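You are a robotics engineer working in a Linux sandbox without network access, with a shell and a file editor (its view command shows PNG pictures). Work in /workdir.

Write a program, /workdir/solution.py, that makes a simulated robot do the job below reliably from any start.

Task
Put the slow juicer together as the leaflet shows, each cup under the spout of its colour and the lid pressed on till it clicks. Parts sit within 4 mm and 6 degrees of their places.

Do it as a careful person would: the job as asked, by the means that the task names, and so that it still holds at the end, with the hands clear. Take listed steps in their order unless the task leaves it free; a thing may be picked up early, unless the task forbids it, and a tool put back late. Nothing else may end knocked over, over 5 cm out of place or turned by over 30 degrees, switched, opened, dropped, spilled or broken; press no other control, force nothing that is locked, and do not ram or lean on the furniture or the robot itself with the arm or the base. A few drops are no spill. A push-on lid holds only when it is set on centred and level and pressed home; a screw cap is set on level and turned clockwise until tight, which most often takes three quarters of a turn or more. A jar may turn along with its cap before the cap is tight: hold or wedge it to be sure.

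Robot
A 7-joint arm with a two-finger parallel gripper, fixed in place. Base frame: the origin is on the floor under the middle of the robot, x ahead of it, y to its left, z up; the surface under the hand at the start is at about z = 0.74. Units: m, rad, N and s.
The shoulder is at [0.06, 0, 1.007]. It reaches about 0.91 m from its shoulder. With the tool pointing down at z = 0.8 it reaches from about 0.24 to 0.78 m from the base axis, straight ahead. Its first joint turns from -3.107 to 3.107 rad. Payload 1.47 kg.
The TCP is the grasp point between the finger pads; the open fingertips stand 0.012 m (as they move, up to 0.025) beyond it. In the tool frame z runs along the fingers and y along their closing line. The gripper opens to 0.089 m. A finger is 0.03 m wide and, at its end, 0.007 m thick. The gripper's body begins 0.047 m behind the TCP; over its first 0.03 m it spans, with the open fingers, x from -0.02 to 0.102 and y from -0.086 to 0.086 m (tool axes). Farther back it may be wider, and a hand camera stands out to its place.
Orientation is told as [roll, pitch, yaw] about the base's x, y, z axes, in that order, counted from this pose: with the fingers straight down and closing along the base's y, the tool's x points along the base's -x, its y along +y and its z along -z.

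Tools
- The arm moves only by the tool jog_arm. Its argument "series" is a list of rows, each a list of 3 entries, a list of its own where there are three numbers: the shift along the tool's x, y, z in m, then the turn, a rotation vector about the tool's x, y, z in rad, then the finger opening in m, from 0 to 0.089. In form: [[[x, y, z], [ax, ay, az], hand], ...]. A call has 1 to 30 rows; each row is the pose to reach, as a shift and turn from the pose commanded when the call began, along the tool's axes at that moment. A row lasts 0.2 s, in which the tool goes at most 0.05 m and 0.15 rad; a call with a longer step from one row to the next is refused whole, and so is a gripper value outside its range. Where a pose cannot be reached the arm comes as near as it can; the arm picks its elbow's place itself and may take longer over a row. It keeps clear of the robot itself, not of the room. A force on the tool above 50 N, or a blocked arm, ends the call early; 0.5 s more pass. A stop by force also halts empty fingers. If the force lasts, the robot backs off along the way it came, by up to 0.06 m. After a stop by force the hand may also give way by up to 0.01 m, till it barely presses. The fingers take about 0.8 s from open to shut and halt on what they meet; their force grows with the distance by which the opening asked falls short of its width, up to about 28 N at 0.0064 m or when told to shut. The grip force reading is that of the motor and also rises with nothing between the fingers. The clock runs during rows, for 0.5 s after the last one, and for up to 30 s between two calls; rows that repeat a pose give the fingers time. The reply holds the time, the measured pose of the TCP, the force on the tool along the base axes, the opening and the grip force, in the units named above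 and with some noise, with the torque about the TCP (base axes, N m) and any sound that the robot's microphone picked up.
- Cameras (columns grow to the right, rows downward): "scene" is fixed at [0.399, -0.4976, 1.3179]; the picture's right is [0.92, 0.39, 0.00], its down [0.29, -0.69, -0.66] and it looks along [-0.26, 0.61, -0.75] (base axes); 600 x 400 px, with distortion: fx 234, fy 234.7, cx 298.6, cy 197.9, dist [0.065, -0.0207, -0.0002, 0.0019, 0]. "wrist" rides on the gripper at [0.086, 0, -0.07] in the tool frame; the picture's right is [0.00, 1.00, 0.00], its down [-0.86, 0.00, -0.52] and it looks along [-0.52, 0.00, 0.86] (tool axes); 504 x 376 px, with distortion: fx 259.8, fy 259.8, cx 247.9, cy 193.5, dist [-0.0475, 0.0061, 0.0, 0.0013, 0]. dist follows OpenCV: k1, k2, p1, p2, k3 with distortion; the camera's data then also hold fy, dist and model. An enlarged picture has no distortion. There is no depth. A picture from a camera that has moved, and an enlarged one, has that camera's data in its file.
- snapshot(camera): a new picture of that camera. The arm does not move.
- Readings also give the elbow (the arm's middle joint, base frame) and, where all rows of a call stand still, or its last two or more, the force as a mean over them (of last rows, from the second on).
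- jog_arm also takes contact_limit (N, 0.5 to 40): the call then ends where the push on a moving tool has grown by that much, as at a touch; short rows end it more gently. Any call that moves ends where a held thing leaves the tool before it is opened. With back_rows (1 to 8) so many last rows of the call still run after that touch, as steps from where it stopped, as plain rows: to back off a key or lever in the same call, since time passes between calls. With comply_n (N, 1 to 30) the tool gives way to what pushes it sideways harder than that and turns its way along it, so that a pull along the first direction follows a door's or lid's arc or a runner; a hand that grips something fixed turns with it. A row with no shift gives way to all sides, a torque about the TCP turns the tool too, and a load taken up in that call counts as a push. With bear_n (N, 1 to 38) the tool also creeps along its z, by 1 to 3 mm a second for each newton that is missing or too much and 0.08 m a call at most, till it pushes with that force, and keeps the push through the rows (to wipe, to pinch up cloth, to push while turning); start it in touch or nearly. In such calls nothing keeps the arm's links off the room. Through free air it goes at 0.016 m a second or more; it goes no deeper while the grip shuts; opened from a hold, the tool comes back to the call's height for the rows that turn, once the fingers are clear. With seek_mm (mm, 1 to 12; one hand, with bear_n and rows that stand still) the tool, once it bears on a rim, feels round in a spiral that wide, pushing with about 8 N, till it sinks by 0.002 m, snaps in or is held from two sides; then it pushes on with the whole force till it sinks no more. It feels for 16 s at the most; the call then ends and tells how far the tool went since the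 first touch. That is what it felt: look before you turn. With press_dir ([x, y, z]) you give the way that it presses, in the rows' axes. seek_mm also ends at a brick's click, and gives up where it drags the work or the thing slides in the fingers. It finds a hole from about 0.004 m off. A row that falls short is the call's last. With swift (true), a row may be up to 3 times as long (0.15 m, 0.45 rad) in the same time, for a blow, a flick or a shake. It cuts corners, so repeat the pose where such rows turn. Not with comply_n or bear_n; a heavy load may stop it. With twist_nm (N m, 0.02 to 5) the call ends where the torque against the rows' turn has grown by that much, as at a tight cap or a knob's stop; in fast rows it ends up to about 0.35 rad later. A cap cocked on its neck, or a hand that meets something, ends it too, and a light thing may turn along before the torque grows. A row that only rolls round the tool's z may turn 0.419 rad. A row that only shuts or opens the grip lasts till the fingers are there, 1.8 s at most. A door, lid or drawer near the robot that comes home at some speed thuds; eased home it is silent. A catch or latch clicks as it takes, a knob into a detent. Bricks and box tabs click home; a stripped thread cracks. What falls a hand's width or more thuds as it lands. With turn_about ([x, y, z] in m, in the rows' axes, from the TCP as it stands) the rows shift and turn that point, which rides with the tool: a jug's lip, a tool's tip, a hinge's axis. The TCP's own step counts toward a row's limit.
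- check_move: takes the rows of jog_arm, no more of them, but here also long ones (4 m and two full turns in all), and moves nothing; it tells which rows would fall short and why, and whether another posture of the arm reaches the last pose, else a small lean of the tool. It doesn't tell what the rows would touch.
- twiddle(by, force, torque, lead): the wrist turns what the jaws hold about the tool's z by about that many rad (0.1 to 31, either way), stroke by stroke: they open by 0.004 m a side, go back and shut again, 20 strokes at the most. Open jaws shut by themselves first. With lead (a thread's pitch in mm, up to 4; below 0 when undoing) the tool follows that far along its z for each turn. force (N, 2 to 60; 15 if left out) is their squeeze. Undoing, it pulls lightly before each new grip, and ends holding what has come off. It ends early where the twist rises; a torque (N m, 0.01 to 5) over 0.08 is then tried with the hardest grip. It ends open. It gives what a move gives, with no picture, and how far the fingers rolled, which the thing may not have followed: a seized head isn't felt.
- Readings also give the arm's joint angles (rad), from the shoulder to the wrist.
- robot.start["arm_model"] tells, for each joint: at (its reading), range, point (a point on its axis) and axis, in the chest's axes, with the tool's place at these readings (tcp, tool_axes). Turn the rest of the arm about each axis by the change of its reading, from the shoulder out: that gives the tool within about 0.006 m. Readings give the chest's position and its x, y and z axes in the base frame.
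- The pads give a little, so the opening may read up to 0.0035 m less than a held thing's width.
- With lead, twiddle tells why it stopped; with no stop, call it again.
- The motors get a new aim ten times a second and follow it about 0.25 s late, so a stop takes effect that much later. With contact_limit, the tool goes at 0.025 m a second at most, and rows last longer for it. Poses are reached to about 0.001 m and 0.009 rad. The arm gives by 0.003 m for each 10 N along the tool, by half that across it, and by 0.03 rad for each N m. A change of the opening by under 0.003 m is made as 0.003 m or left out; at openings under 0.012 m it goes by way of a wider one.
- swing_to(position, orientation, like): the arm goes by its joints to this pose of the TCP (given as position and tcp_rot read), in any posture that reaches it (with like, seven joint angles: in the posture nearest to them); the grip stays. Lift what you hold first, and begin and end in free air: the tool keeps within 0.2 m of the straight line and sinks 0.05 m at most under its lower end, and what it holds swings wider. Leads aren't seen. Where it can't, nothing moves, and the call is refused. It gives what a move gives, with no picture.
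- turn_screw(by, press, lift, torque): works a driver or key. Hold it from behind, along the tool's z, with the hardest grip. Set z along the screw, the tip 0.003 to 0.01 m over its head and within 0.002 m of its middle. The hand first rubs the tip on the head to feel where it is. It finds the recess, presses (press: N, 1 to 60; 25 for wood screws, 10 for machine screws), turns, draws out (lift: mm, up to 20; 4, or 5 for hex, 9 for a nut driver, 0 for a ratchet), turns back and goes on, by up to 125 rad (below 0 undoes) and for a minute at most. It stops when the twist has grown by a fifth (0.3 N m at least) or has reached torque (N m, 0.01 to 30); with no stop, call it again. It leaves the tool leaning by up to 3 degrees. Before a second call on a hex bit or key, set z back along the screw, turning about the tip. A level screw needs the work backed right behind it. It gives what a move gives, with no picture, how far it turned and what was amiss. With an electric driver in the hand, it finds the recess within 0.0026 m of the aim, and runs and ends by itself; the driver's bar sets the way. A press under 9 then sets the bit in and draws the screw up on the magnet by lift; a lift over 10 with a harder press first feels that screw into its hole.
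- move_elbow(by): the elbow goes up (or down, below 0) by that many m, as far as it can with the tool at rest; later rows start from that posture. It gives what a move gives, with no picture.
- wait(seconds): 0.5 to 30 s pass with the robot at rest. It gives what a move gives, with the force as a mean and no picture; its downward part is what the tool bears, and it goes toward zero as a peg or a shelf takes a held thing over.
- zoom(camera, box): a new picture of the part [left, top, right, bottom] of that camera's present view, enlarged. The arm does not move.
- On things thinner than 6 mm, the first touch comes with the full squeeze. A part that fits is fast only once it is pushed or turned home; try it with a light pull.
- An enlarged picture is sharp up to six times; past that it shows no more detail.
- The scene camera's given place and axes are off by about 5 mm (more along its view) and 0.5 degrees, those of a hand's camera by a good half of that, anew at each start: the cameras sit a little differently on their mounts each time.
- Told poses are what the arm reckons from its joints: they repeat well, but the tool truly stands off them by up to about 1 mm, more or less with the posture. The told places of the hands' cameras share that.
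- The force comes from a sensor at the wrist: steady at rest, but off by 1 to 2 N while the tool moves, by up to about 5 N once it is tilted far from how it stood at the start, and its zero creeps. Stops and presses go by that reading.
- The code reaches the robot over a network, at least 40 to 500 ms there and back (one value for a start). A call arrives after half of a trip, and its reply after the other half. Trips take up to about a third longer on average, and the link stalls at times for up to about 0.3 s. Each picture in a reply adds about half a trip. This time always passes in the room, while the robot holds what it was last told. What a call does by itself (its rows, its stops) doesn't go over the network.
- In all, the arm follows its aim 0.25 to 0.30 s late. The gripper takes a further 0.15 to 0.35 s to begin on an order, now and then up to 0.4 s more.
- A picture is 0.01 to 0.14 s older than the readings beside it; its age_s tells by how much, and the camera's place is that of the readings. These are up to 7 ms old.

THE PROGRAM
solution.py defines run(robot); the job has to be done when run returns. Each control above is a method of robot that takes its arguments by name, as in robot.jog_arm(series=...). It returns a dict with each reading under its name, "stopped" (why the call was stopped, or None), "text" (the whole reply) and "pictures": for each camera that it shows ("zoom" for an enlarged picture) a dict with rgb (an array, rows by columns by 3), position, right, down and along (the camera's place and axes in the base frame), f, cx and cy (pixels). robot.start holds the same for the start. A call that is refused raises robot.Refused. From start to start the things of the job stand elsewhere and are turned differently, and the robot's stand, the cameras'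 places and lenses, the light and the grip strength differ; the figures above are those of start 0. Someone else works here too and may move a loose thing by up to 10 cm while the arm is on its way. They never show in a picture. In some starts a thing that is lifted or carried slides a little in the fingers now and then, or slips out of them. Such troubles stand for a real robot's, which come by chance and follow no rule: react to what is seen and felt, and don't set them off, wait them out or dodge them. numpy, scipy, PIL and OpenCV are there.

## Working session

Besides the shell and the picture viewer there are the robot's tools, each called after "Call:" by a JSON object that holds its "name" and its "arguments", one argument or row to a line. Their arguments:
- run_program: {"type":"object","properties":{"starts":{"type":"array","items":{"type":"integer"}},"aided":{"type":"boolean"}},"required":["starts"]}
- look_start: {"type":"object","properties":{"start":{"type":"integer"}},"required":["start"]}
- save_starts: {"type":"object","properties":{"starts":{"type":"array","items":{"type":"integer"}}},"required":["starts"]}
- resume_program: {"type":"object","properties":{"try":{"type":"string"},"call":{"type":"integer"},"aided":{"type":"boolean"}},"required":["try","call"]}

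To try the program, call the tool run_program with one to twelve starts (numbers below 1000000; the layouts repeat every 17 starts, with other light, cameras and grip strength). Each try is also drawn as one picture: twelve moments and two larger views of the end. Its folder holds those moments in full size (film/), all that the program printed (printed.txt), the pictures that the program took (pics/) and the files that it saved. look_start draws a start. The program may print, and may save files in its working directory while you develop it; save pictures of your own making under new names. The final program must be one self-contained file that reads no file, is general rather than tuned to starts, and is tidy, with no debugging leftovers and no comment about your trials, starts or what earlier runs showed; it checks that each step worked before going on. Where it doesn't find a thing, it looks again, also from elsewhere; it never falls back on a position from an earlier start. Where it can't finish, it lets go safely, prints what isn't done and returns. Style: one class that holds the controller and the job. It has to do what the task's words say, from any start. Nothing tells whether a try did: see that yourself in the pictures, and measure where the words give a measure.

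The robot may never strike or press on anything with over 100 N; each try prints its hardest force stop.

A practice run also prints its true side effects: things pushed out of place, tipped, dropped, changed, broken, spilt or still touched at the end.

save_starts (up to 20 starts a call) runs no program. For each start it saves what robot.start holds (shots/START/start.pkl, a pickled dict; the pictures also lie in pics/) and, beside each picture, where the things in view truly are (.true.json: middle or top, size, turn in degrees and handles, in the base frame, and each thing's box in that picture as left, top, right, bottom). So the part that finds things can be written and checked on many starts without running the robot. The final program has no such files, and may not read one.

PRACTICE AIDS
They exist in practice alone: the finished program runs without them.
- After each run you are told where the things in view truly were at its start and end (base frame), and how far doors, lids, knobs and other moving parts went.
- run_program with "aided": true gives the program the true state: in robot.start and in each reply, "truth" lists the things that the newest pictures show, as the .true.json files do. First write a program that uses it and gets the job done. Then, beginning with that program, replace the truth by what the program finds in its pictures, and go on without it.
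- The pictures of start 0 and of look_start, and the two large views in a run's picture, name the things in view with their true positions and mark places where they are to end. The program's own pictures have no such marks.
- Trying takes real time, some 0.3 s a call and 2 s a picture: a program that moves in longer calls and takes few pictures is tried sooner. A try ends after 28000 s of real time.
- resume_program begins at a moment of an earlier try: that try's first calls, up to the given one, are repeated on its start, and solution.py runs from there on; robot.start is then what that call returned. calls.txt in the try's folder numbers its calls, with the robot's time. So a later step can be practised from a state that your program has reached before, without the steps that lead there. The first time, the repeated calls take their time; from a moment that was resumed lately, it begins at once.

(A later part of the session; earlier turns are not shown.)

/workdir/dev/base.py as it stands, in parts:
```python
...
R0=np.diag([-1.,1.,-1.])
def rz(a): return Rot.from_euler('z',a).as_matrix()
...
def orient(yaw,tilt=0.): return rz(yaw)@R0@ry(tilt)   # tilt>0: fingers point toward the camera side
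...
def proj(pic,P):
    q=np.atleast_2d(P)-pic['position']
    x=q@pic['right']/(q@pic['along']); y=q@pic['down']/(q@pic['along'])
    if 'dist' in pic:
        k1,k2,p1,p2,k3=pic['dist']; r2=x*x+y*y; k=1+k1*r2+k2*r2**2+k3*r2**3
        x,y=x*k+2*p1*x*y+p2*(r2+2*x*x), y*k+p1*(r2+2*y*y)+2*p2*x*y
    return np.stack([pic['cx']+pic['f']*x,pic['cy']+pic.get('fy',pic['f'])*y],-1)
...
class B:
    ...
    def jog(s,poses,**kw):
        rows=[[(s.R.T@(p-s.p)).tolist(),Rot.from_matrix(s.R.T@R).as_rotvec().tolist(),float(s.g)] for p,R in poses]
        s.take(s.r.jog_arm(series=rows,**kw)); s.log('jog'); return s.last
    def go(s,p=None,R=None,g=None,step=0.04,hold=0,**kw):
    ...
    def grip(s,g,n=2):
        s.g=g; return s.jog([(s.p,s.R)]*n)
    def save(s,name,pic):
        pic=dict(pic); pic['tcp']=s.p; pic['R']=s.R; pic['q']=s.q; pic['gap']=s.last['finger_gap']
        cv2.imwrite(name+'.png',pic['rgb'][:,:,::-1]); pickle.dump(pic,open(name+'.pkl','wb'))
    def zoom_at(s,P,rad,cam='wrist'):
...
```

Call:
{"name": "resume_program", "arguments": {
  "try": "008_start0",
  "call": 151,
  "aided": true
}}

```text
start 0: the program ran to its end; ended at 224 s after 13 calls; force stops 0; side effects: none; picture: runs/009_start0/film.png
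truly, at the start (base frame, m): juicer motor base middle [0.498, 0.16, 0.823], turned -90.0 degrees; juice cup middle [0.378, 0.033, 0.787], turned 112.0 degrees; pulp cup middle [0.379, 0.38, 0.792], turned -90.0 degrees; juicing bowl middle [0.496, 0.44, 0.774], turned -90.0 degrees; wiper cage middle [0.404, 0.566, 0.779], turned -90.0 degrees; strainer basket middle [0.505, -0.072, 0.786], turned -90.0 degrees; auger middle [0.391, -0.147, 0.79], turned -90.0 degrees; pusher middle [0.37, -0.261, 0.789], turned -24.0 degrees; feed chute lid middle [0.493, -0.232, 0.807], turned -90.0 degrees; grey drying tray middle [0.453, 0.48, 0.746], turned -90.0 degrees; slow juicer leaflet middle [0.797, 0.231, 0.873], turned -93.0 degrees
truly, at the end (base frame, m): juicer motor base middle [0.498, 0.16, 0.823], turned -90.0 degrees; juice cup middle [0.499, 0.058, 0.799], turned 111.0 degrees; pulp cup middle [0.499, 0.262, 0.799], turned -90.0 degrees; juicing bowl middle [0.498, 0.16, 0.904], turned -90.0 degrees; wiper cage middle [0.498, 0.159, 0.913], turned -125.0 degrees; strainer basket middle [0.498, 0.161, 0.92], turned -90.0 degrees; auger middle [0.498, 0.161, 0.928], turned -90.0 degrees; pusher middle [0.37, -0.261, 0.789], turned -24.0 degrees; feed chute lid middle [0.499, 0.16, 0.987], turned -90.0 degrees; slow juicer leaflet middle [0.797, 0.231, 0.873], turned -93.0 degrees
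l'])
jog t 206.3 [0.4988, 0.1606, 1.0414] [0.009, -0.005, -1.569] F [-3.8, -1.9, 19.2] T [0.04, 0.2, 0.01] gap 0.0507 27.9 q [0.21, -0.04, 0.14, 1.88, -0.0, 1.3, -1.22]  ['mean force: [-3.83, -1.95, 19.28]']

jog t 208.1 [0.4986, 0.1608, 1.0406] [0.009, -0.004, -1.569] F [-4.3, -2.0, 21.0] T [0.07, 0.25, 0.02] gap 0.0507 27.8 q [0.21, -0.04, 0.14, 1.88, 0.0, 1.3, -1.22]  ['mean force: [-4.32, -2.07, 20.94]']

jog t 209.8 [0.4991, 0.1609, 1.0389] [0.009, -0.004, -1.569] F [-4.8, -2.2, 21.3] T [0.08, 0.26, 0.01] gap 0.0507 27.7 q [0.21, -0.04, 0.14, 1.88, 0.0, 1.29, -1.22]  ['mean force: [-4.78, -1.99, 21.23]']

jog t 211.5 [0.4994, 0.1608, 1.0352] [0.009, -0.002, -1.567] F [-5.4, -1.5, 19.5] T [0.12, 0.24, 0.01] gap 0.0507 28.0 q [0.21, -0.04, 0.14, 1.89, 0.0, 1.28, -1.22]  ['mean force: [-5.25, -1.43, 19.35]']

jog t 213.2 [0.4993, 0.1608, 1.0347] [0.009, -0.004, -1.567] F [-5.2, -1.5, 21.6] T [0.1, 0.33, 0.0] gap 0.0507 27.5 q [0.21, -0.04, 0.14, 1.9, 0.0, 1.28, -1.22]  ['mean force: [-5.13, -1.47, 21.68]']

jog t 214.9 [0.4992, 0.1606, 1.0316] [0.011, -0.002, -1.567] F [-3.6, -0.5, 19.6] T [0.1, 0.17, 0.01] gap 0.0507 28.1 q [0.21, -0.04, 0.14, 1.91, 0.0, 1.27, -1.22]  ['mean force: [-3.39, -0.46, 19.42]']

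jog t 216.6 [0.4993, 0.1612, 1.0287] [0.009, -0.006, -1.569] F [-4.7, -2.1, 19.5] T [0.06, 0.2, 0.01] gap 0.0507 27.9 q [0.21, -0.04, 0.14, 1.91, -0.0, 1.26, -1.22]  ['mean force: [-4.53, -1.59, 19.2]']

jog t 218.3 [0.4995, 0.1611, 1.0287] [0.009, -0.003, -1.567] F [-5.4, -1.4, 21.3] T [0.05, 0.28, 0.0] gap 0.0507 27.1 q [0.21, -0.04, 0.14, 1.91, 0.0, 1.26, -1.22]  ['mean force: [-5.31, -1.37, 21.32]']

jog t 220.0 [0.4994, 0.1608, 1.0257] [0.009, -0.003, -1.567] F [-5.3, -1.1, 19.6] T [0.06, 0.23, 0.0] gap 0.0507 28.1 q [0.21, -0.04, 0.14, 1.92, 0.0, 1.26, -1.22]  ['mean force: [-5.34, -1.23, 19.58]']

{'name': 'feed chute lid', 'centre': [0.499, 0.16, 0.986], 'size': [0.125, 0.125, 0.125], 'yaw': -90.0, 'tilt': 0, 'foot_top_z': [0.924, 1.049]}
jog t 222.6 [0.4991, 0.1608, 1.0259] [0.009, -0.003, -1.567] F [-0.3, -0.6, 0.0] T [0.07, -0.04, 0.01] gap 0.0751 0.1 q [0.21, -0.04, 0.14, 1.92, 0.0, 1.25, -1.22]  ['mean force: [-0.33, -0.71, 0.09]']
jog t 223.7 [0.4982, 0.1596, 1.0615] [0.002, -0.007, -1.569] F [-0.1, -0.7, -0.1] T [0.09, -0.02, 0.01] gap 0.0751 0.1 q [0.21, -0.04, 0.14, 1.82, 0.0, 1.37, -1.23]  
{'name': 'feed chute lid', 'centre': [0.499, 0.16, 0.987], 'size': [0.125, 0.125, 0.125], 'yaw': -90.0, 'tilt': 0, 'foot_top_z': [0.924, 1.049]}
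```

```bash
cd /workdir && grep -i -c -E "click|sound" runs/008_start0/printed.txt; cat dev/base.py > solution.py; cat >> solution.py <<'E'
UP=np.array([0,0,1.])
def tip(g): return 0.012+np.sqrt(0.055**2-(g/2-0.009)**2)-0.042
def run(robot):
    b=B(robot)
    R=orient(-np.pi/2); g=0.040
    b.grip(g)
    p=np.array([0.4982,0.1603,1.049+tip(g)])
    b.go(p+UP*0.005,R,hold=2)
    b.go(p-UP*0.01,R,step=0.005,contact_limit=4)
    for i in range(14):
        r=b.go(b.p-UP*0.002,b.R,step=0.001,hold=2); print({k:v for k,v in r.items() if k not in('text','truth','pictures')} if 'click' in r['text'] else '')
        if abs(b.last['wrist_force'][2])>40: break
    b.zoom_at(b.p+[0,0,-0.05],0.08); print(b.truth['feed chute lid'])
    b.go(b.p+UP*0.05)
    b.zoom_at(b.p+[0,0,-0.1],0.08); print(b.truth['feed chute lid'])
E
```

```text
0
```

Call:
{"name": "resume_program", "arguments": {
  "try": "008_start0",
  "call": 153,
  "aided": true
}}

```text
start 0: the program ran to its end; ended at 243 s after 20 calls; force stops 0; side effects: none; picture: runs/010_start0/film.png
truly, at the start (base frame, m): juicer motor base middle [0.498, 0.16, 0.823], turned -90.0 degrees; juice cup middle [0.378, 0.033, 0.787], turned 112.0 degrees; pulp cup middle [0.379, 0.38, 0.792], turned -90.0 degrees; juicing bowl middle [0.496, 0.44, 0.774], turned -90.0 degrees; wiper cage middle [0.404, 0.566, 0.779], turned -90.0 degrees; strainer basket middle [0.505, -0.072, 0.786], turned -90.0 degrees; auger middle [0.391, -0.147, 0.79], turned -90.0 degrees; pusher middle [0.37, -0.261, 0.789], turned -24.0 degrees; feed chute lid middle [0.493, -0.232, 0.807], turned -90.0 degrees; grey drying tray middle [0.453, 0.48, 0.746], turned -90.0 degrees; slow juicer leaflet middle [0.797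, 0.231, 0.873], turned -93.0 degrees
truly, at the end (base frame, m): juicer motor base middle [0.498, 0.16, 0.823], turned -90.0 degrees; juice cup middle [0.499, 0.058, 0.799], turned 111.0 degrees; pulp cup middle [0.499, 0.262, 0.799], turned -90.0 degrees; juicing bowl middle [0.499, 0.16, 0.904], turned -90.0 degrees; wiper cage middle [0.498, 0.159, 0.913], turned -124.0 degrees; strainer basket middle [0.498, 0.161, 0.92], turned -90.0 degrees; auger middle [0.498, 0.161, 0.928], turned -90.0 degrees; pusher middle [0.37, -0.261, 0.789], turned -24.0 degrees; feed chute lid middle [0.499, 0.16, 0.985], turned -90.0 degrees; slow juicer leaflet middle [0.797, 0.231, 0.873], turned -93.0 degrees
 0.14, 1.79, 0.01, 1.4, -1.22]  ['mean force: [-4.05, -2.17, 15.53]']

jog t 225.1 [0.4975, 0.1607, 1.0728] [0.0, 0.002, -1.574] F [-4.3, -2.2, 17.0] T [0.0, 0.28, 0.01] gap 0.0408 3.6 q [0.21, -0.04, 0.14, 1.79, 0.01, 1.4, -1.22]  ['mean force: [-4.28, -2.3, 16.97]']

jog t 227.4 [0.4974, 0.1614, 1.0723] [0.002, 0.0, -1.571] F [-5.8, -1.6, 19.9] T [-0.01, 0.35, 0.0] gap 0.0408 4.8 q [0.21, -0.04, 0.14, 1.79, 0.0, 1.4, -1.22]  ['mean force: [-5.65, -1.9, 20.09]']

jog t 229.7 [0.4983, 0.1603, 1.0716] [0.003, 0.002, -1.569] F [-4.6, -3.1, 20.1] T [-0.04, 0.25, 0.08] gap 0.0422 0.1 q [0.21, -0.04, 0.14, 1.79, 0.01, 1.39, -1.23]  ['mean force: [-8.05, -3.49, 23.41]', 'heard: snap']

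jog t 231.1 [0.4987, 0.1603, 1.0725] [-0.002, 0.0, -1.569] F [-0.2, -1.6, 1.8] T [0.13, -0.07, -0.01] gap 0.0367 0.1 q [0.21, -0.04, 0.14, 1.78, 0.01, 1.4, -1.23] stopped in row 3: the held thing left the tool; the commanded pose is now the measured one ['stopped in row 3: the held thing left the tool; the commanded pose is now the measured one']

jog t 232.9 [0.4988, 0.1602, 1.0721] [0.002, 0.003, -1.569] F [-0.2, -1.0, 4.1] T [0.09, 0.02, 0.01] gap 0.0401 0.3 q [0.21, -0.04, 0.14, 1.79, 0.01, 1.4, -1.23]  ['mean force: [-0.07, -0.93, 3.97]']

jog t 234.6 [0.4989, 0.1602, 1.0721] [0.002, 0.003, -1.569] F [-0.9, -1.2, 7.0] T [0.05, 0.1, 0.01] gap 0.0401 0.4 q [0.21, -0.04, 0.14, 1.79, 0.01, 1.4, -1.23]  ['mean force: [-0.91, -1.26, 6.93]']

jog t 236.3 [0.4989, 0.1602, 1.0721] [0.002, 0.003, -1.569] F [-1.8, -1.7, 10.0] T [0.06, 0.17, 0.01] gap 0.0405 1.2 q [0.21, -0.04, 0.14, 1.79, 0.01, 1.39, -1.23]  ['mean force: [-1.97, -1.61, 10.0]']

jog t 238.0 [0.4988, 0.1602, 1.072] [0.003, 0.003, -1.569] F [-2.6, -2.0, 12.8] T [0.04, 0.23, 0.01] gap 0.0408 2.0 q [0.21, -0.04, 0.14, 1.79, 0.01, 1.39, -1.23]  ['mean force: [-2.74, -1.91, 12.89]']

jog t 240.7 [0.4978, 0.1603, 1.0723] [0.005, 0.005, -1.569] F [-4.6, -2.5, 17.3] T [-0.01, 0.46, 0.0] gap 0.0384 3.9 q [0.21, -0.05, 0.14, 1.79, 0.01, 1.39, -1.23]  ['mean force: [-4.57, -2.6, 16.41]']

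{'name': 'feed chute lid', 'centre': [0.499, 0.16, 0.985], 'size': [0.125, 0.125, 0.125], 'yaw': -90.0, 'tilt': 0, 'foot_top_z': [0.923, 1.048]}
jog t 242.5 [0.498, 0.1606, 1.112] [0.004, 0.005, -1.569] F [0.0, -0.8, 0.0] T [0.1, 0.01, 0.01] gap 0.0401 0.1 q [0.21, -0.03, 0.14, 1.66, 0.01, 1.51, -1.23]  
{'name': 'feed chute lid', 'centre': [0.499, 0.16, 0.985], 'size': [0.125, 0.125, 0.125], 'yaw': -90.0, 'tilt': 0, 'foot_top_z': [0.923, 1.048]}
```

```bash
cd /workdir && grep -E " 160\.[0-9] s" runs/008_start0/calls.txt; cat dev/base.py > solution.py; cat >> solution.py <<'E'
UP=np.array([0,0,1.])
def tip(g): return 0.012+np.sqrt(0.055**2-(g/2-0.009)**2)-0.042
def run(robot):
    b=B(robot); b.g=0
    for a in (0.52,0.26):
        R=orient(-np.pi/2+a)
        p=np.array([0.4982,0.1603,1.07])
        b.go(p,R,hold=2)
        b.go(p-UP*0.1,R,step=0.005,contact_limit=4)
        b.zoom_at(b.p+[0,0,-0.05],0.08); print(b.truth['auger'])
        b.go(p,R,hold=2)
    # show the underside to the scene camera
    b.go([0.45,-0.1,1.2],orient(-np.pi/2),hold=2)
    R=Rot.from_euler('x',-1.5).as_matrix()@orient(-np.pi/2)
    print(robot.swing_to(position=[0.42,-0.2,1.2],orientation=Rot.from_matrix(R@R0).as_euler('xyz').tolist())['text'])
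    r=robot.snapshot(camera='scene'); b.save('sc',r['pictures']['scene'])
    u=proj(r['pictures']['scene'],np.array([0.42,-0.27,1.2]))[0]
    b.save('under',robot.zoom(camera='scene',box=[u[0]-60,u[1]-40,u[0]+60,u[1]+40])['pictures']['zoom'])
E
```

```text
120 160.4 s jog_arm
121 160.6 s snapshot
122 160.8 s zoom
```

Call:
{"name": "resume_program", "arguments": {
  "try": "008_start0",
  "call": 120,
  "aided": true
}}

```text
start 0: the program ran to its end; ended at 181 s after 12 calls; force stops 0; side effects: sj auger is still touched; picture: runs/011_start0/film.png
truly, at the start (base frame, m): juicer motor base middle [0.498, 0.16, 0.823], turned -90.0 degrees; juice cup middle [0.378, 0.033, 0.787], turned 112.0 degrees; pulp cup middle [0.379, 0.38, 0.792], turned -90.0 degrees; juicing bowl middle [0.496, 0.44, 0.774], turned -90.0 degrees; wiper cage middle [0.404, 0.566, 0.779], turned -90.0 degrees; strainer basket middle [0.505, -0.072, 0.786], turned -90.0 degrees; auger middle [0.391, -0.147, 0.79], turned -90.0 degrees; pusher middle [0.37, -0.261, 0.789], turned -24.0 degrees; feed chute lid middle [0.493, -0.232, 0.807], turned -90.0 degrees; grey drying tray middle [0.453, 0.48, 0.746], turned -90.0 degrees; slow juicer leaflet middle [0.797, 0.231, 0.873], turned -93.0 degrees
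truly, at the end (base frame, m): juicer motor base middle [0.498, 0.16, 0.823], turned -90.0 degrees; juice cup middle [0.499, 0.058, 0.799], turned 111.0 degrees; juicing bowl middle [0.498, 0.16, 0.904], turned -90.0 degrees; wiper cage middle [0.498, 0.16, 0.913], turned -125.0 degrees; strainer basket middle [0.498, 0.161, 0.92], turned -90.0 degrees; auger middle [0.42, -0.252, 1.196], turned -93.0 degrees; pusher middle [0.37, -0.261, 0.789], turned -24.0 degrees; feed chute lid middle [0.493, -0.232, 0.807], turned -90.0 degrees
 T [0.1, 0.03, 0.01] gap 0.0221 27.9 q [0.24, -0.04, 0.11, 1.79, 0.01, 1.39, -1.74]  ['mean force: [-0.04, -0.8, -1.33]']
jog t 166.7 [0.4983, 0.1603, 0.9972] [0.0, 0.004, -1.047] F [0.0, -0.6, 0.4] T [0.05, 0.03, 0.01] gap 0.0221 27.6 q [0.24, -0.03, 0.11, 1.98, 0.01, 1.18, -1.75] stopped in row 17: the force on the tool changed by as much as was asked; the commanded pose now lies on the row's line, as far along as the tool got ["stopped in row 17: the force on the tool changed by as much as was asked; the commanded pose now lies on the row's line, as far along as the tool got"]
{'name': 'auger', 'centre': [0.498, 0.16, 0.945], 'size': [0.062, 0.062, 0.091], 'yaw': -60.0, 'tilt': 0, 'foot_top_z': [0.899, 0.991]}
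jog t 168.4 [0.4978, 0.1601, 1.0699] [0.0, 0.0, -1.053] F [0.0, -0.7, -1.3] T [0.09, 0.0, 0.01] gap 0.0221 27.8 q [0.24, -0.04, 0.11, 1.8, 0.0, 1.39, -1.74]  ['mean force: [-0.43, -0.77, -0.94]']
jog t 170.1 [0.498, 0.1603, 1.0697] [0.0, 0.0, -1.309] F [-0.1, -0.7, -1.2] T [0.09, -0.01, 0.01] gap 0.0221 27.8 q [0.23, -0.04, 0.12, 1.8, 0.0, 1.39, -1.49]  ['mean force: [-0.05, -0.78, -1.4]']
jog t 174.3 [0.4987, 0.1606, 0.9966] [0.002, 0.0, -1.309] F [0.6, -0.6, -0.3] T [0.1, -0.08, 0.01] gap 0.0221 28.7 q [0.23, -0.03, 0.12, 1.99, 0.0, 1.18, -1.48] stopped in row 17: the force on the tool changed by as much as was asked; the commanded pose now lies on the row's line, as far along as the tool got ["stopped in row 17: the force on the tool changed by as much as was asked; the commanded pose now lies on the row's line, as far along as the tool got"]
{'name': 'auger', 'centre': [0.498, 0.16, 0.945], 'size': [0.062, 0.062, 0.091], 'yaw': -75.0, 'tilt': 1, 'foot_top_z': [0.899, 0.99]}
jog t 176.0 [0.4975, 0.1603, 1.07] [0.0, 0.0, -1.316] F [0.0, -0.9, -1.5] T [0.12, 0.01, 0.01] gap 0.0221 28.2 q [0.23, -0.04, 0.12, 1.8, 0.0, 1.39, -1.48]  ['mean force: [-0.37, -1.01, -0.93]']
jog t 178.7 [0.451, -0.1006, 1.2007] [0.002, -0.005, -1.565] F [0.0, -0.9, -1.4] T [0.12, 0.01, 0.01] gap 0.0221 28.0 q [-0.01, -0.16, -0.2, 1.53, -0.04, 1.76, -1.79]  ['mean force: [0.0, -1.16, -1.33]']
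time: 180.9
position: [0.4198, -0.201, 1.1996]
tcp_rot: [0.012, -1.498, -1.582]
wrist_force: [-0.1, -0.8, -2.7]
wrist_torque: [-0.14, -0.03, 0.03]
finger_gap: 0.0221
grip_force: 28.1
joint angles: [-0.955, -0.623, 0.824, 2.335, -1.141, 1.194, -1.297]
elbow: [0.0089, 0.1379, 1.266]
chest position: [-0.0001, 0.0, 1.0069]
chest axes: [[1.0, 0.0, 0.0], [0.0, 1.0, 0.0], [0.0, 0.0, 1.0]]
```

View /workdir/runs/011_start0/under.png

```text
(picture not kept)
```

```bash
cd /workdir && grep -E " 130\.[0-9] s" runs/008_start0/calls.txt; cat dev/base.py > solution.py; cat >> solution.py <<'E'
UP=np.array([0,0,1.])
def tip(g): return 0.012+np.sqrt(0.055**2-(g/2-0.009)**2)-0.042
def run(robot):
    b=B(robot); b.g=0
    for a in (0.52,0.26,-0.4):
        R=orient(-np.pi/2+a)
        p=np.array([0.4982,0.1603,1.07])
        b.go(p,R,hold=2)
        b.go(p-UP*0.1,R,step=0.005,contact_limit=4)
        for k in range(6):
            poses=[(b.p,rz(-0.03*i)@b.R) for i in range(1,8)]
            b.jog(poses,bear_n=4,twist_nm=0.1)
            if b.p[2]<0.982: break
        b.zoom_at(b.p+[0,0,-0.05],0.08); print(b.truth['auger'],b.truth['juicer motor base'])
        b.go(p,b.R,hold=2)
        b.zoom_at(b.p+[0,0,-0.05],0.08); print(b.truth['auger'])
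E
```

```text
99 130.5 s jog_arm
100 130.6 s snapshot
101 130.9 s zoom
```

Call:
{"name": "resume_program", "arguments": {
  "try": "008_start0",
  "call": 120,
  "aided": true
}}

```text
start 0: the program ran to its end; ended at 204 s after 24 calls; force stops 0; side effects: sj auger is still touched; picture: runs/012_start0/film.png
truly, at the start (base frame, m): juicer motor base middle [0.498, 0.16, 0.823], turned -90.0 degrees; juice cup middle [0.378, 0.033, 0.787], turned 112.0 degrees; pulp cup middle [0.379, 0.38, 0.792], turned -90.0 degrees; juicing bowl middle [0.496, 0.44, 0.774], turned -90.0 degrees; wiper cage middle [0.404, 0.566, 0.779], turned -90.0 degrees; strainer basket middle [0.505, -0.072, 0.786], turned -90.0 degrees; auger middle [0.391, -0.147, 0.79], turned -90.0 degrees; pusher middle [0.37, -0.261, 0.789], turned -24.0 degrees; feed chute lid middle [0.493, -0.232, 0.807], turned -90.0 degrees; grey drying tray middle [0.453, 0.48, 0.746], turned -90.0 degrees; slow juicer leaflet middle [0.797, 0.231, 0.873], turned -93.0 degrees
truly, at the end (base frame, m): juicer motor base middle [0.498, 0.16, 0.823], turned -90.0 degrees; juice cup middle [0.499, 0.058, 0.799], turned 111.0 degrees; pulp cup middle [0.499, 0.262, 0.799], turned -90.0 degrees; juicing bowl middle [0.498, 0.16, 0.904], turned -90.0 degrees; wiper cage middle [0.498, 0.16, 0.913], turned -125.0 degrees; strainer basket middle [0.498, 0.161, 0.92], turned -90.0 degrees; auger middle [0.497, 0.161, 1.015], turned -161.0 degrees; pusher middle [0.37, -0.261, 0.789], turned -24.0 degrees; feed chute lid middle [0.493, -0.232, 0.807], turned -90.0 degrees; slow juicer leaflet middle [0.797, 0.231, 0.873], turned -93.0 degrees
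[0.062, 0.062, 0.091], 'yaw': -99.0, 'tilt': 0, 'foot_top_z': [0.883, 0.974]} {'name': 'juicer motor base', 'centre': [0.498, 0.16, 0.823], 'size': [0.276, 0.136, 0.166], 'yaw': -90.0, 'tilt': 0, 'foot_top_z': [0.74, 0.906]}
jog t 187.2 [0.4979, 0.1605, 1.0676] [0.0, 0.0, -1.73] F [-0.2, -0.6, -1.5] T [0.08, -0.02, 0.0] gap 0.0221 27.2 q [0.23, -0.04, 0.12, 1.8, 0.0, 1.38, -1.06]  ['mean force: [-0.29, -0.79, -0.95]']
{'name': 'auger', 'centre': [0.498, 0.16, 1.015], 'size': [0.062, 0.062, 0.091], 'yaw': -99.0, 'tilt': 0, 'foot_top_z': [0.97, 1.061]}
jog t 188.9 [0.4991, 0.1598, 1.0696] [0.0, 0.0, -1.964] F [0.0, -0.6, -1.3] T [0.07, 0.02, 0.0] gap 0.0221 28.1 q [0.22, -0.04, 0.12, 1.79, 0.0, 1.39, -0.83]  ['mean force: [0.09, -0.69, -1.41]']
jog t 193.0 [0.4984, 0.1611, 0.997] [0.002, 0.0, -1.971] F [0.4, -0.4, -0.2] T [0.13, -0.07, 0.01] gap 0.0221 27.8 q [0.22, -0.03, 0.13, 1.99, 0.0, 1.18, -0.82] stopped in row 17: the force on the tool changed by as much as was asked; the commanded pose now lies on the row's line, as far along as the tool got ["stopped in row 17: the force on the tool changed by as much as was asked; the commanded pose now lies on the row's line, as far along as the tool got"]
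jog t 195.2 [0.4986, 0.1606, 0.9971] [-0.002, 0.002, -2.185] F [0.4, -0.6, 3.6] T [0.13, -0.04, 0.0] gap 0.0221 28.3 q [0.22, -0.03, 0.13, 1.99, 0.01, 1.18, -0.61]  
jog t 197.4 [0.4983, 0.1604, 0.9967] [0.0, 0.003, -2.393] F [1.9, -1.3, 2.4] T [0.12, -0.3, 0.0] gap 0.0221 28.1 q [0.22, -0.03, 0.13, 1.99, 0.0, 1.18, -0.4]  
jog t 199.5 [0.4976, 0.1609, 0.9867] [0.0, -0.003, -2.601] F [0.0, -0.8, -1.1] T [0.11, -0.01, 0.02] gap 0.0221 28.3 q [0.22, -0.02, 0.14, 2.01, 0.0, 1.16, -0.19]  
jog t 201.6 [0.4983, 0.1602, 0.9807] [-0.002, -0.005, -2.814] F [-0.9, -2.8, 3.8] T [0.07, 0.06, 0.06] gap 0.0221 28.7 q [0.21, -0.01, 0.14, 2.02, 0.0, 1.14, 0.02]  
{'name': 'auger', 'centre': [0.498, 0.16, 0.929], 'size': [0.062, 0.062, 0.091], 'yaw': -161.0, 'tilt': 0, 'foot_top_z': [0.883, 0.974]} {'name': 'juicer motor base', 'centre': [0.498, 0.16, 0.823], 'size': [0.276, 0.136, 0.166], 'yaw': -90.0, 'tilt': 0, 'foot_top_z': [0.74, 0.906]}
jog t 203.5 [0.4974, 0.1604, 1.0678] [-0.004, -0.005, -2.814] F [-0.2, -0.8, -1.4] T [0.1, -0.03, 0.01] gap 0.0221 27.9 q [0.21, -0.04, 0.14, 1.8, 0.01, 1.39, 0.02]  ['mean force: [-0.49, -0.77, -0.89]']
{'name': 'auger', 'centre': [0.497, 0.161, 1.016], 'size': [0.062, 0.062, 0.091], 'yaw': -161.0, 'tilt': 1, 'foot_top_z': [0.97, 1.061]}
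```

```bash
cd /workdir && cat > dev/short.sh <<'E'
sed -e 's/ q \[[^]]*\]//' -e "s/'size'[^]]*\], //g" -e 's/stopped in row \([0-9]*\): the force on the tool changed.*/STOP \1/' "$1" | cut -c1-${2:-230}
E
sh dev/short.sh runs/012_start0/printed.txt
```

```text
jog t 162.5 [0.4985, 0.161, 1.0701] [0.0, 0.004, -1.056] F [0.1, -0.8, -1.2] T [0.1, 0.03, 0.01] gap 0.0221 27.9  ['mean force: [-0.04, -0.8, -1.33]']
jog t 166.7 [0.4983, 0.1603, 0.9972] [0.0, 0.004, -1.047] F [0.0, -0.6, 0.4] T [0.05, 0.03, 0.01] gap 0.0221 27.6 STOP 17
jog t 168.8 [0.4983, 0.1603, 0.997] [0.0, 0.002, -1.258] F [-0.2, -0.9, 2.9] T [0.09, 0.04, 0.0] gap 0.0221 27.8  
jog t 170.9 [0.4977, 0.1603, 0.9916] [0.002, 0.0, -1.47] F [-0.2, -0.8, -1.3] T [0.09, -0.03, 0.01] gap 0.0221 27.6  
jog t 173.0 [0.4982, 0.1605, 0.9805] [0.003, 0.0, -1.682] F [-0.5, -0.7, 1.4] T [0.09, -0.02, 0.02] gap 0.0221 27.8  
{'name': 'auger', 'centre': [0.498, 0.16, 0.928], 'yaw': -96.0, 'tilt': 0, 'foot_top_z': [0.883, 0.974]} {'name': 'juicer motor base', 'centre': [0.498, 0.16, 0.823], 'yaw': -90.0, 'tilt': 0, 'foot_top_z': [0.74, 0.906]}
jog t 175.0 [0.498, 0.1599, 1.0688] [0.002, 0.0, -1.682] F [0.1, -0.8, -1.5] T [0.1, 0.03, 0.01] gap 0.0221 27.9  ['mean force: [-0.26, -0.87, -1.03]']
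{'name': 'auger', 'centre': [0.498, 0.16, 1.017], 'yaw': -96.0, 'tilt': 0, 'foot_top_z': [0.971, 1.062]}
jog t 176.9 [0.4981, 0.1596, 1.0708] [0.002, 0.0, -1.312] F [0.0, -0.9, -1.5] T [0.12, 0.0, 0.0] gap 0.0221 28.0  ['mean force: [-0.06, -0.93, -1.46]']
jog t 181.1 [0.4982, 0.1604, 0.9969] [-0.002, 0.0, -1.304] F [-0.6, -0.9, 0.6] T [0.06, 0.07, 0.0] gap 0.0221 28.1 STOP 18
jog t 183.2 [0.4982, 0.1605, 0.987] [-0.002, 0.0, -1.515] F [0.0, -0.9, -1.3] T [0.11, 0.01, 0.01] gap 0.0221 28.1  
jog t 185.3 [0.4981, 0.1605, 0.9809] [0.0, 0.0, -1.73] F [-1.6, -1.3, 3.5] T [0.05, 0.06, 0.05] gap 0.0221 27.6  
{'name': 'auger', 'centre': [0.498, 0.16, 0.928], 'yaw': -99.0, 'tilt': 0, 'foot_top_z': [0.883, 0.974]} {'name': 'juicer motor base', 'centre': [0.498, 0.16, 0.823], 'yaw': -90.0, 'tilt': 0, 'foot_top_z': [0.74, 0.906]}
jog t 187.2 [0.4979, 0.1605, 1.0676] [0.0, 0.0, -1.73] F [-0.2, -0.6, -1.5] T [0.08, -0.02, 0.0] gap 0.0221 27.2  ['mean force: [-0.29, -0.79, -0.95]']
{'name': 'auger', 'centre': [0.498, 0.16, 1.015], 'yaw': -99.0, 'tilt': 0, 'foot_top_z': [0.97, 1.061]}
jog t 188.9 [0.4991, 0.1598, 1.0696] [0.0, 0.0, -1.964] F [0.0, -0.6, -1.3] T [0.07, 0.02, 0.0] gap 0.0221 28.1  ['mean force: [0.09, -0.69, -1.41]']
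jog t 193.0 [0.4984, 0.1611, 0.997] [0.002, 0.0, -1.971] F [0.4, -0.4, -0.2] T [0.13, -0.07, 0.01] gap 0.0221 27.8 STOP 17
jog t 195.2 [0.4986, 0.1606, 0.9971] [-0.002, 0.002, -2.185] F [0.4, -0.6, 3.6] T [0.13, -0.04, 0.0] gap 0.0221 28.3  
jog t 197.4 [0.4983, 0.1604, 0.9967] [0.0, 0.003, -2.393] F [1.9, -1.3, 2.4] T [0.12, -0.3, 0.0] gap 0.0221 28.1  
jog t 199.5 [0.4976, 0.1609, 0.9867] [0.0, -0.003, -2.601] F [0.0, -0.8, -1.1] T [0.11, -0.01, 0.02] gap 0.0221 28.3  
jog t 201.6 [0.4983, 0.1602, 0.9807] [-0.002, -0.005, -2.814] F [-0.9, -2.8, 3.8] T [0.07, 0.06, 0.06] gap 0.0221 28.7  
{'name': 'auger', 'centre': [0.498, 0.16, 0.929], 'yaw': -161.0, 'tilt': 0, 'foot_top_z': [0.883, 0.974]} {'name': 'juicer motor base', 'centre': [0.498, 0.16, 0.823], 'yaw': -90.0, 'tilt': 0, 'foot_top_z': [0.74, 0.906]}
jog t 203.5 [0.4974, 0.1604, 1.0678] [-0.004, -0.005, -2.814] F [-0.2, -0.8, -1.4] T [0.1, -0.03, 0.01] gap 0.0221 27.9  ['mean force: [-0.49, -0.77, -0.89]']
{'name': 'auger', 'centre': [0.497, 0.161, 1.016], 'yaw': -161.0, 'tilt': 1, 'foot_top_z': [0.97, 1.061]}
```

```bash
cd /workdir && cat dev/base.py > solution.py; cat >> solution.py <<'E'
UP=np.array([0,0,1.])
def tip(g): return 0.012+np.sqrt(0.055**2-(g/2-0.009)**2)-0.042
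def run(robot):
    b=B(robot); b.g=0
    for a in (0.52,0.26,-0.8,-1.3):
        R=orient(-np.pi/2+a)
        p=np.array([0.4982,0.1603,1.02])-0.0447*R[:,1]
        b.go(p,R,hold=2)
        b.go(p-UP*0.06,R,step=0.005,contact_limit=4)
        b.zoom_at(b.p+[0,0,-0.05],0.08); print(b.truth['strainer basket'])
        b.go(p,b.R,hold=2)
    b.go([0.45,-0.1,1.2],orient(-np.pi/2),hold=2)
    R=Rot.from_euler('x',-1.5).as_matrix()@orient(-np.pi/2)
    robot.swing_to(position=[0.38,-0.2,1.2],orientation=Rot.from_matrix(R@R0).as_euler('xyz').tolist())
    r=robot.snapshot(camera='scene'); b.save('sc',r['pictures']['scene'])
    u=proj(r['pictures']['scene'],np.array([0.42,-0.27,1.2]))[0]
    b.save('under',robot.zoom(camera='scene',box=[u[0]-90,u[1]-60,u[0]+90,u[1]+60])['pictures']['zoom'])
E
```

```text
(no output)
```

Call:
{"name": "resume_program", "arguments": {
  "try": "008_start0",
  "call": 99,
  "aided": true
}}

```text
start 0: the program ran to its end; ended at 164 s after 20 calls; force stops 0; side effects: sj sieve is still touched; picture: runs/013_start0/film.png
truly, at the start (base frame, m): juicer motor base middle [0.498, 0.16, 0.823], turned -90.0 degrees; juice cup middle [0.378, 0.033, 0.787], turned 112.0 degrees; pulp cup middle [0.379, 0.38, 0.792], turned -90.0 degrees; juicing bowl middle [0.496, 0.44, 0.774], turned -90.0 degrees; wiper cage middle [0.404, 0.566, 0.779], turned -90.0 degrees; strainer basket middle [0.505, -0.072, 0.786], turned -90.0 degrees; auger middle [0.391, -0.147, 0.79], turned -90.0 degrees; pusher middle [0.37, -0.261, 0.789], turned -24.0 degrees; feed chute lid middle [0.493, -0.232, 0.807], turned -90.0 degrees; grey drying tray middle [0.453, 0.48, 0.746], turned -90.0 degrees; slow juicer leaflet middle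 [0.797, 0.231, 0.873], turned -93.0 degrees
truly, at the end (base frame, m): juicer motor base middle [0.498, 0.16, 0.823], turned -90.0 degrees; juice cup middle [0.499, 0.058, 0.799], turned 111.0 degrees; juicing bowl middle [0.498, 0.159, 0.904], turned -91.0 degrees; strainer basket middle [0.423, -0.253, 1.196], turned -92.0 degrees; auger middle [0.391, -0.147, 0.79], turned -90.0 degrees; pusher middle [0.37, -0.261, 0.789], turned -24.0 degrees; feed chute lid middle [0.493, -0.232, 0.807], turned -90.0 degrees
, 0.094, 0.082], 'yaw': -76.0, 'tilt': 0, 'foot_top_z': [0.879, 0.961]}
jog t 143.9 [0.4545, 0.1486, 1.0197] [-0.003, 0.003, -1.312] F [-0.2, -0.6, -0.9] T [0.07, 0.0, 0.0] gap 0.0068 27.7 q [0.21, -0.19, 0.14, 2.09, 0.03, 1.24, -1.5]  ['mean force: [-0.37, -0.79, -0.54]']
jog t 146.8 [0.4674, 0.1923, 1.0201] [0.004, 0.0, -2.372] F [0.1, -0.8, -0.8] T [0.13, 0.04, 0.01] gap 0.0068 28.2 q [0.18, -0.1, 0.26, 1.99, 0.02, 1.24, -0.35]  ['mean force: [0.1, -0.66, -0.75]']
jog t 149.9 [0.4678, 0.1924, 0.9739] [0.004, 0.002, -2.372] F [-0.2, -0.6, 0.3] T [0.13, 0.0, 0.01] gap 0.0068 27.8 q [0.18, -0.07, 0.26, 2.1, 0.02, 1.11, -0.34] stopped in row 12: the force on the tool changed by as much as was asked; the commanded pose now lies on the row's line, as far along as the tool got ["stopped in row 12: the force on the tool changed by as much as was asked; the commanded pose now lies on the row's line, as far along as the tool got"]
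{'name': 'strainer basket', 'centre': [0.498, 0.161, 0.92], 'size': [0.094, 0.094, 0.082], 'yaw': -136.0, 'tilt': 0, 'foot_top_z': [0.879, 0.962]}
jog t 151.6 [0.4668, 0.1917, 1.0198] [0.004, 0.0, -2.372] F [0.0, -0.8, -1.0] T [0.14, 0.03, 0.01] gap 0.0068 27.6 q [0.18, -0.1, 0.26, 2.0, 0.02, 1.24, -0.35]  ['mean force: [-0.06, -0.85, -0.84]']
jog t 153.5 [0.4861, 0.2036, 1.0199] [-0.002, -0.002, -2.867] F [0.0, -1.0, -0.9] T [0.16, 0.01, 0.02] gap 0.0068 27.6 q [0.17, -0.02, 0.28, 1.91, 0.01, 1.25, 0.17]  ['mean force: [0.09, -0.95, -0.63]']
jog t 156.5 [0.487, 0.2039, 0.9735] [-0.002, 0.0, -2.875] F [0.2, -0.9, 0.2] T [0.11, 0.02, 0.02] gap 0.0068 27.7 q [0.17, 0.01, 0.28, 2.01, -0.0, 1.12, 0.18] stopped in row 12: the force on the tool changed by as much as was asked; the commanded pose now lies on the row's line, as far along as the tool got ["stopped in row 12: the force on the tool changed by as much as was asked; the commanded pose now lies on the row's line, as far along as the tool got"]
{'name': 'strainer basket', 'centre': [0.498, 0.161, 0.92], 'size': [0.094, 0.094, 0.082], 'yaw': -165.0, 'tilt': 1, 'foot_top_z': [0.878, 0.962]}
jog t 158.3 [0.4856, 0.2029, 1.0202] [-0.002, 0.0, -2.876] F [-0.1, -0.8, -0.8] T [0.13, 0.0, 0.0] gap 0.0068 27.7 q [0.17, -0.02, 0.27, 1.91, 0.01, 1.25, 0.17]  ['mean force: [-0.08, -0.91, -0.48]']
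jog t 161.6 [0.45, -0.0999, 1.2003] [0.0, 0.002, -1.573] F [-0.1, -0.7, -0.7] T [0.09, 0.04, 0.02] gap 0.0068 27.6 q [0.01, -0.16, -0.22, 1.53, -0.04, 1.77, -1.79]  ['mean force: [-0.01, -0.84, -0.65]']
```

```bash
cd /workdir && sh dev/short.sh runs/013_start0/printed.txt | grep -v "mean force"
```

```text
jog t 135.8 [0.4596, 0.1387, 0.9741] [0.002, -0.003, -1.049] F [0.2, -0.9, 0.7] T [0.11, 0.07, 0.02] gap 0.0068 27.6 STOP 12
{'name': 'strainer basket', 'centre': [0.497, 0.16, 0.92], 'yaw': -60.0, 'tilt': 0, 'foot_top_z': [0.879, 0.961]}
jog t 142.2 [0.4554, 0.1492, 0.974] [-0.001, 0.002, -1.312] F [-0.2, -0.8, 0.4] T [0.11, -0.01, 0.02] gap 0.0068 27.8 STOP 12
{'name': 'strainer basket', 'centre': [0.497, 0.16, 0.92], 'yaw': -76.0, 'tilt': 0, 'foot_top_z': [0.879, 0.961]}
jog t 149.9 [0.4678, 0.1924, 0.9739] [0.004, 0.002, -2.372] F [-0.2, -0.6, 0.3] T [0.13, 0.0, 0.01] gap 0.0068 27.8 STOP 12
{'name': 'strainer basket', 'centre': [0.498, 0.161, 0.92], 'yaw': -136.0, 'tilt': 0, 'foot_top_z': [0.879, 0.962]}
jog t 156.5 [0.487, 0.2039, 0.9735] [-0.002, 0.0, -2.875] F [0.2, -0.9, 0.2] T [0.11, 0.02, 0.02] gap 0.0068 27.7 STOP 12
{'name': 'strainer basket', 'centre': [0.498, 0.161, 0.92], 'yaw': -165.0, 'tilt': 1, 'foot_top_z': [0.878, 0.962]}
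```

View /workdir/runs/013_start0/under.png

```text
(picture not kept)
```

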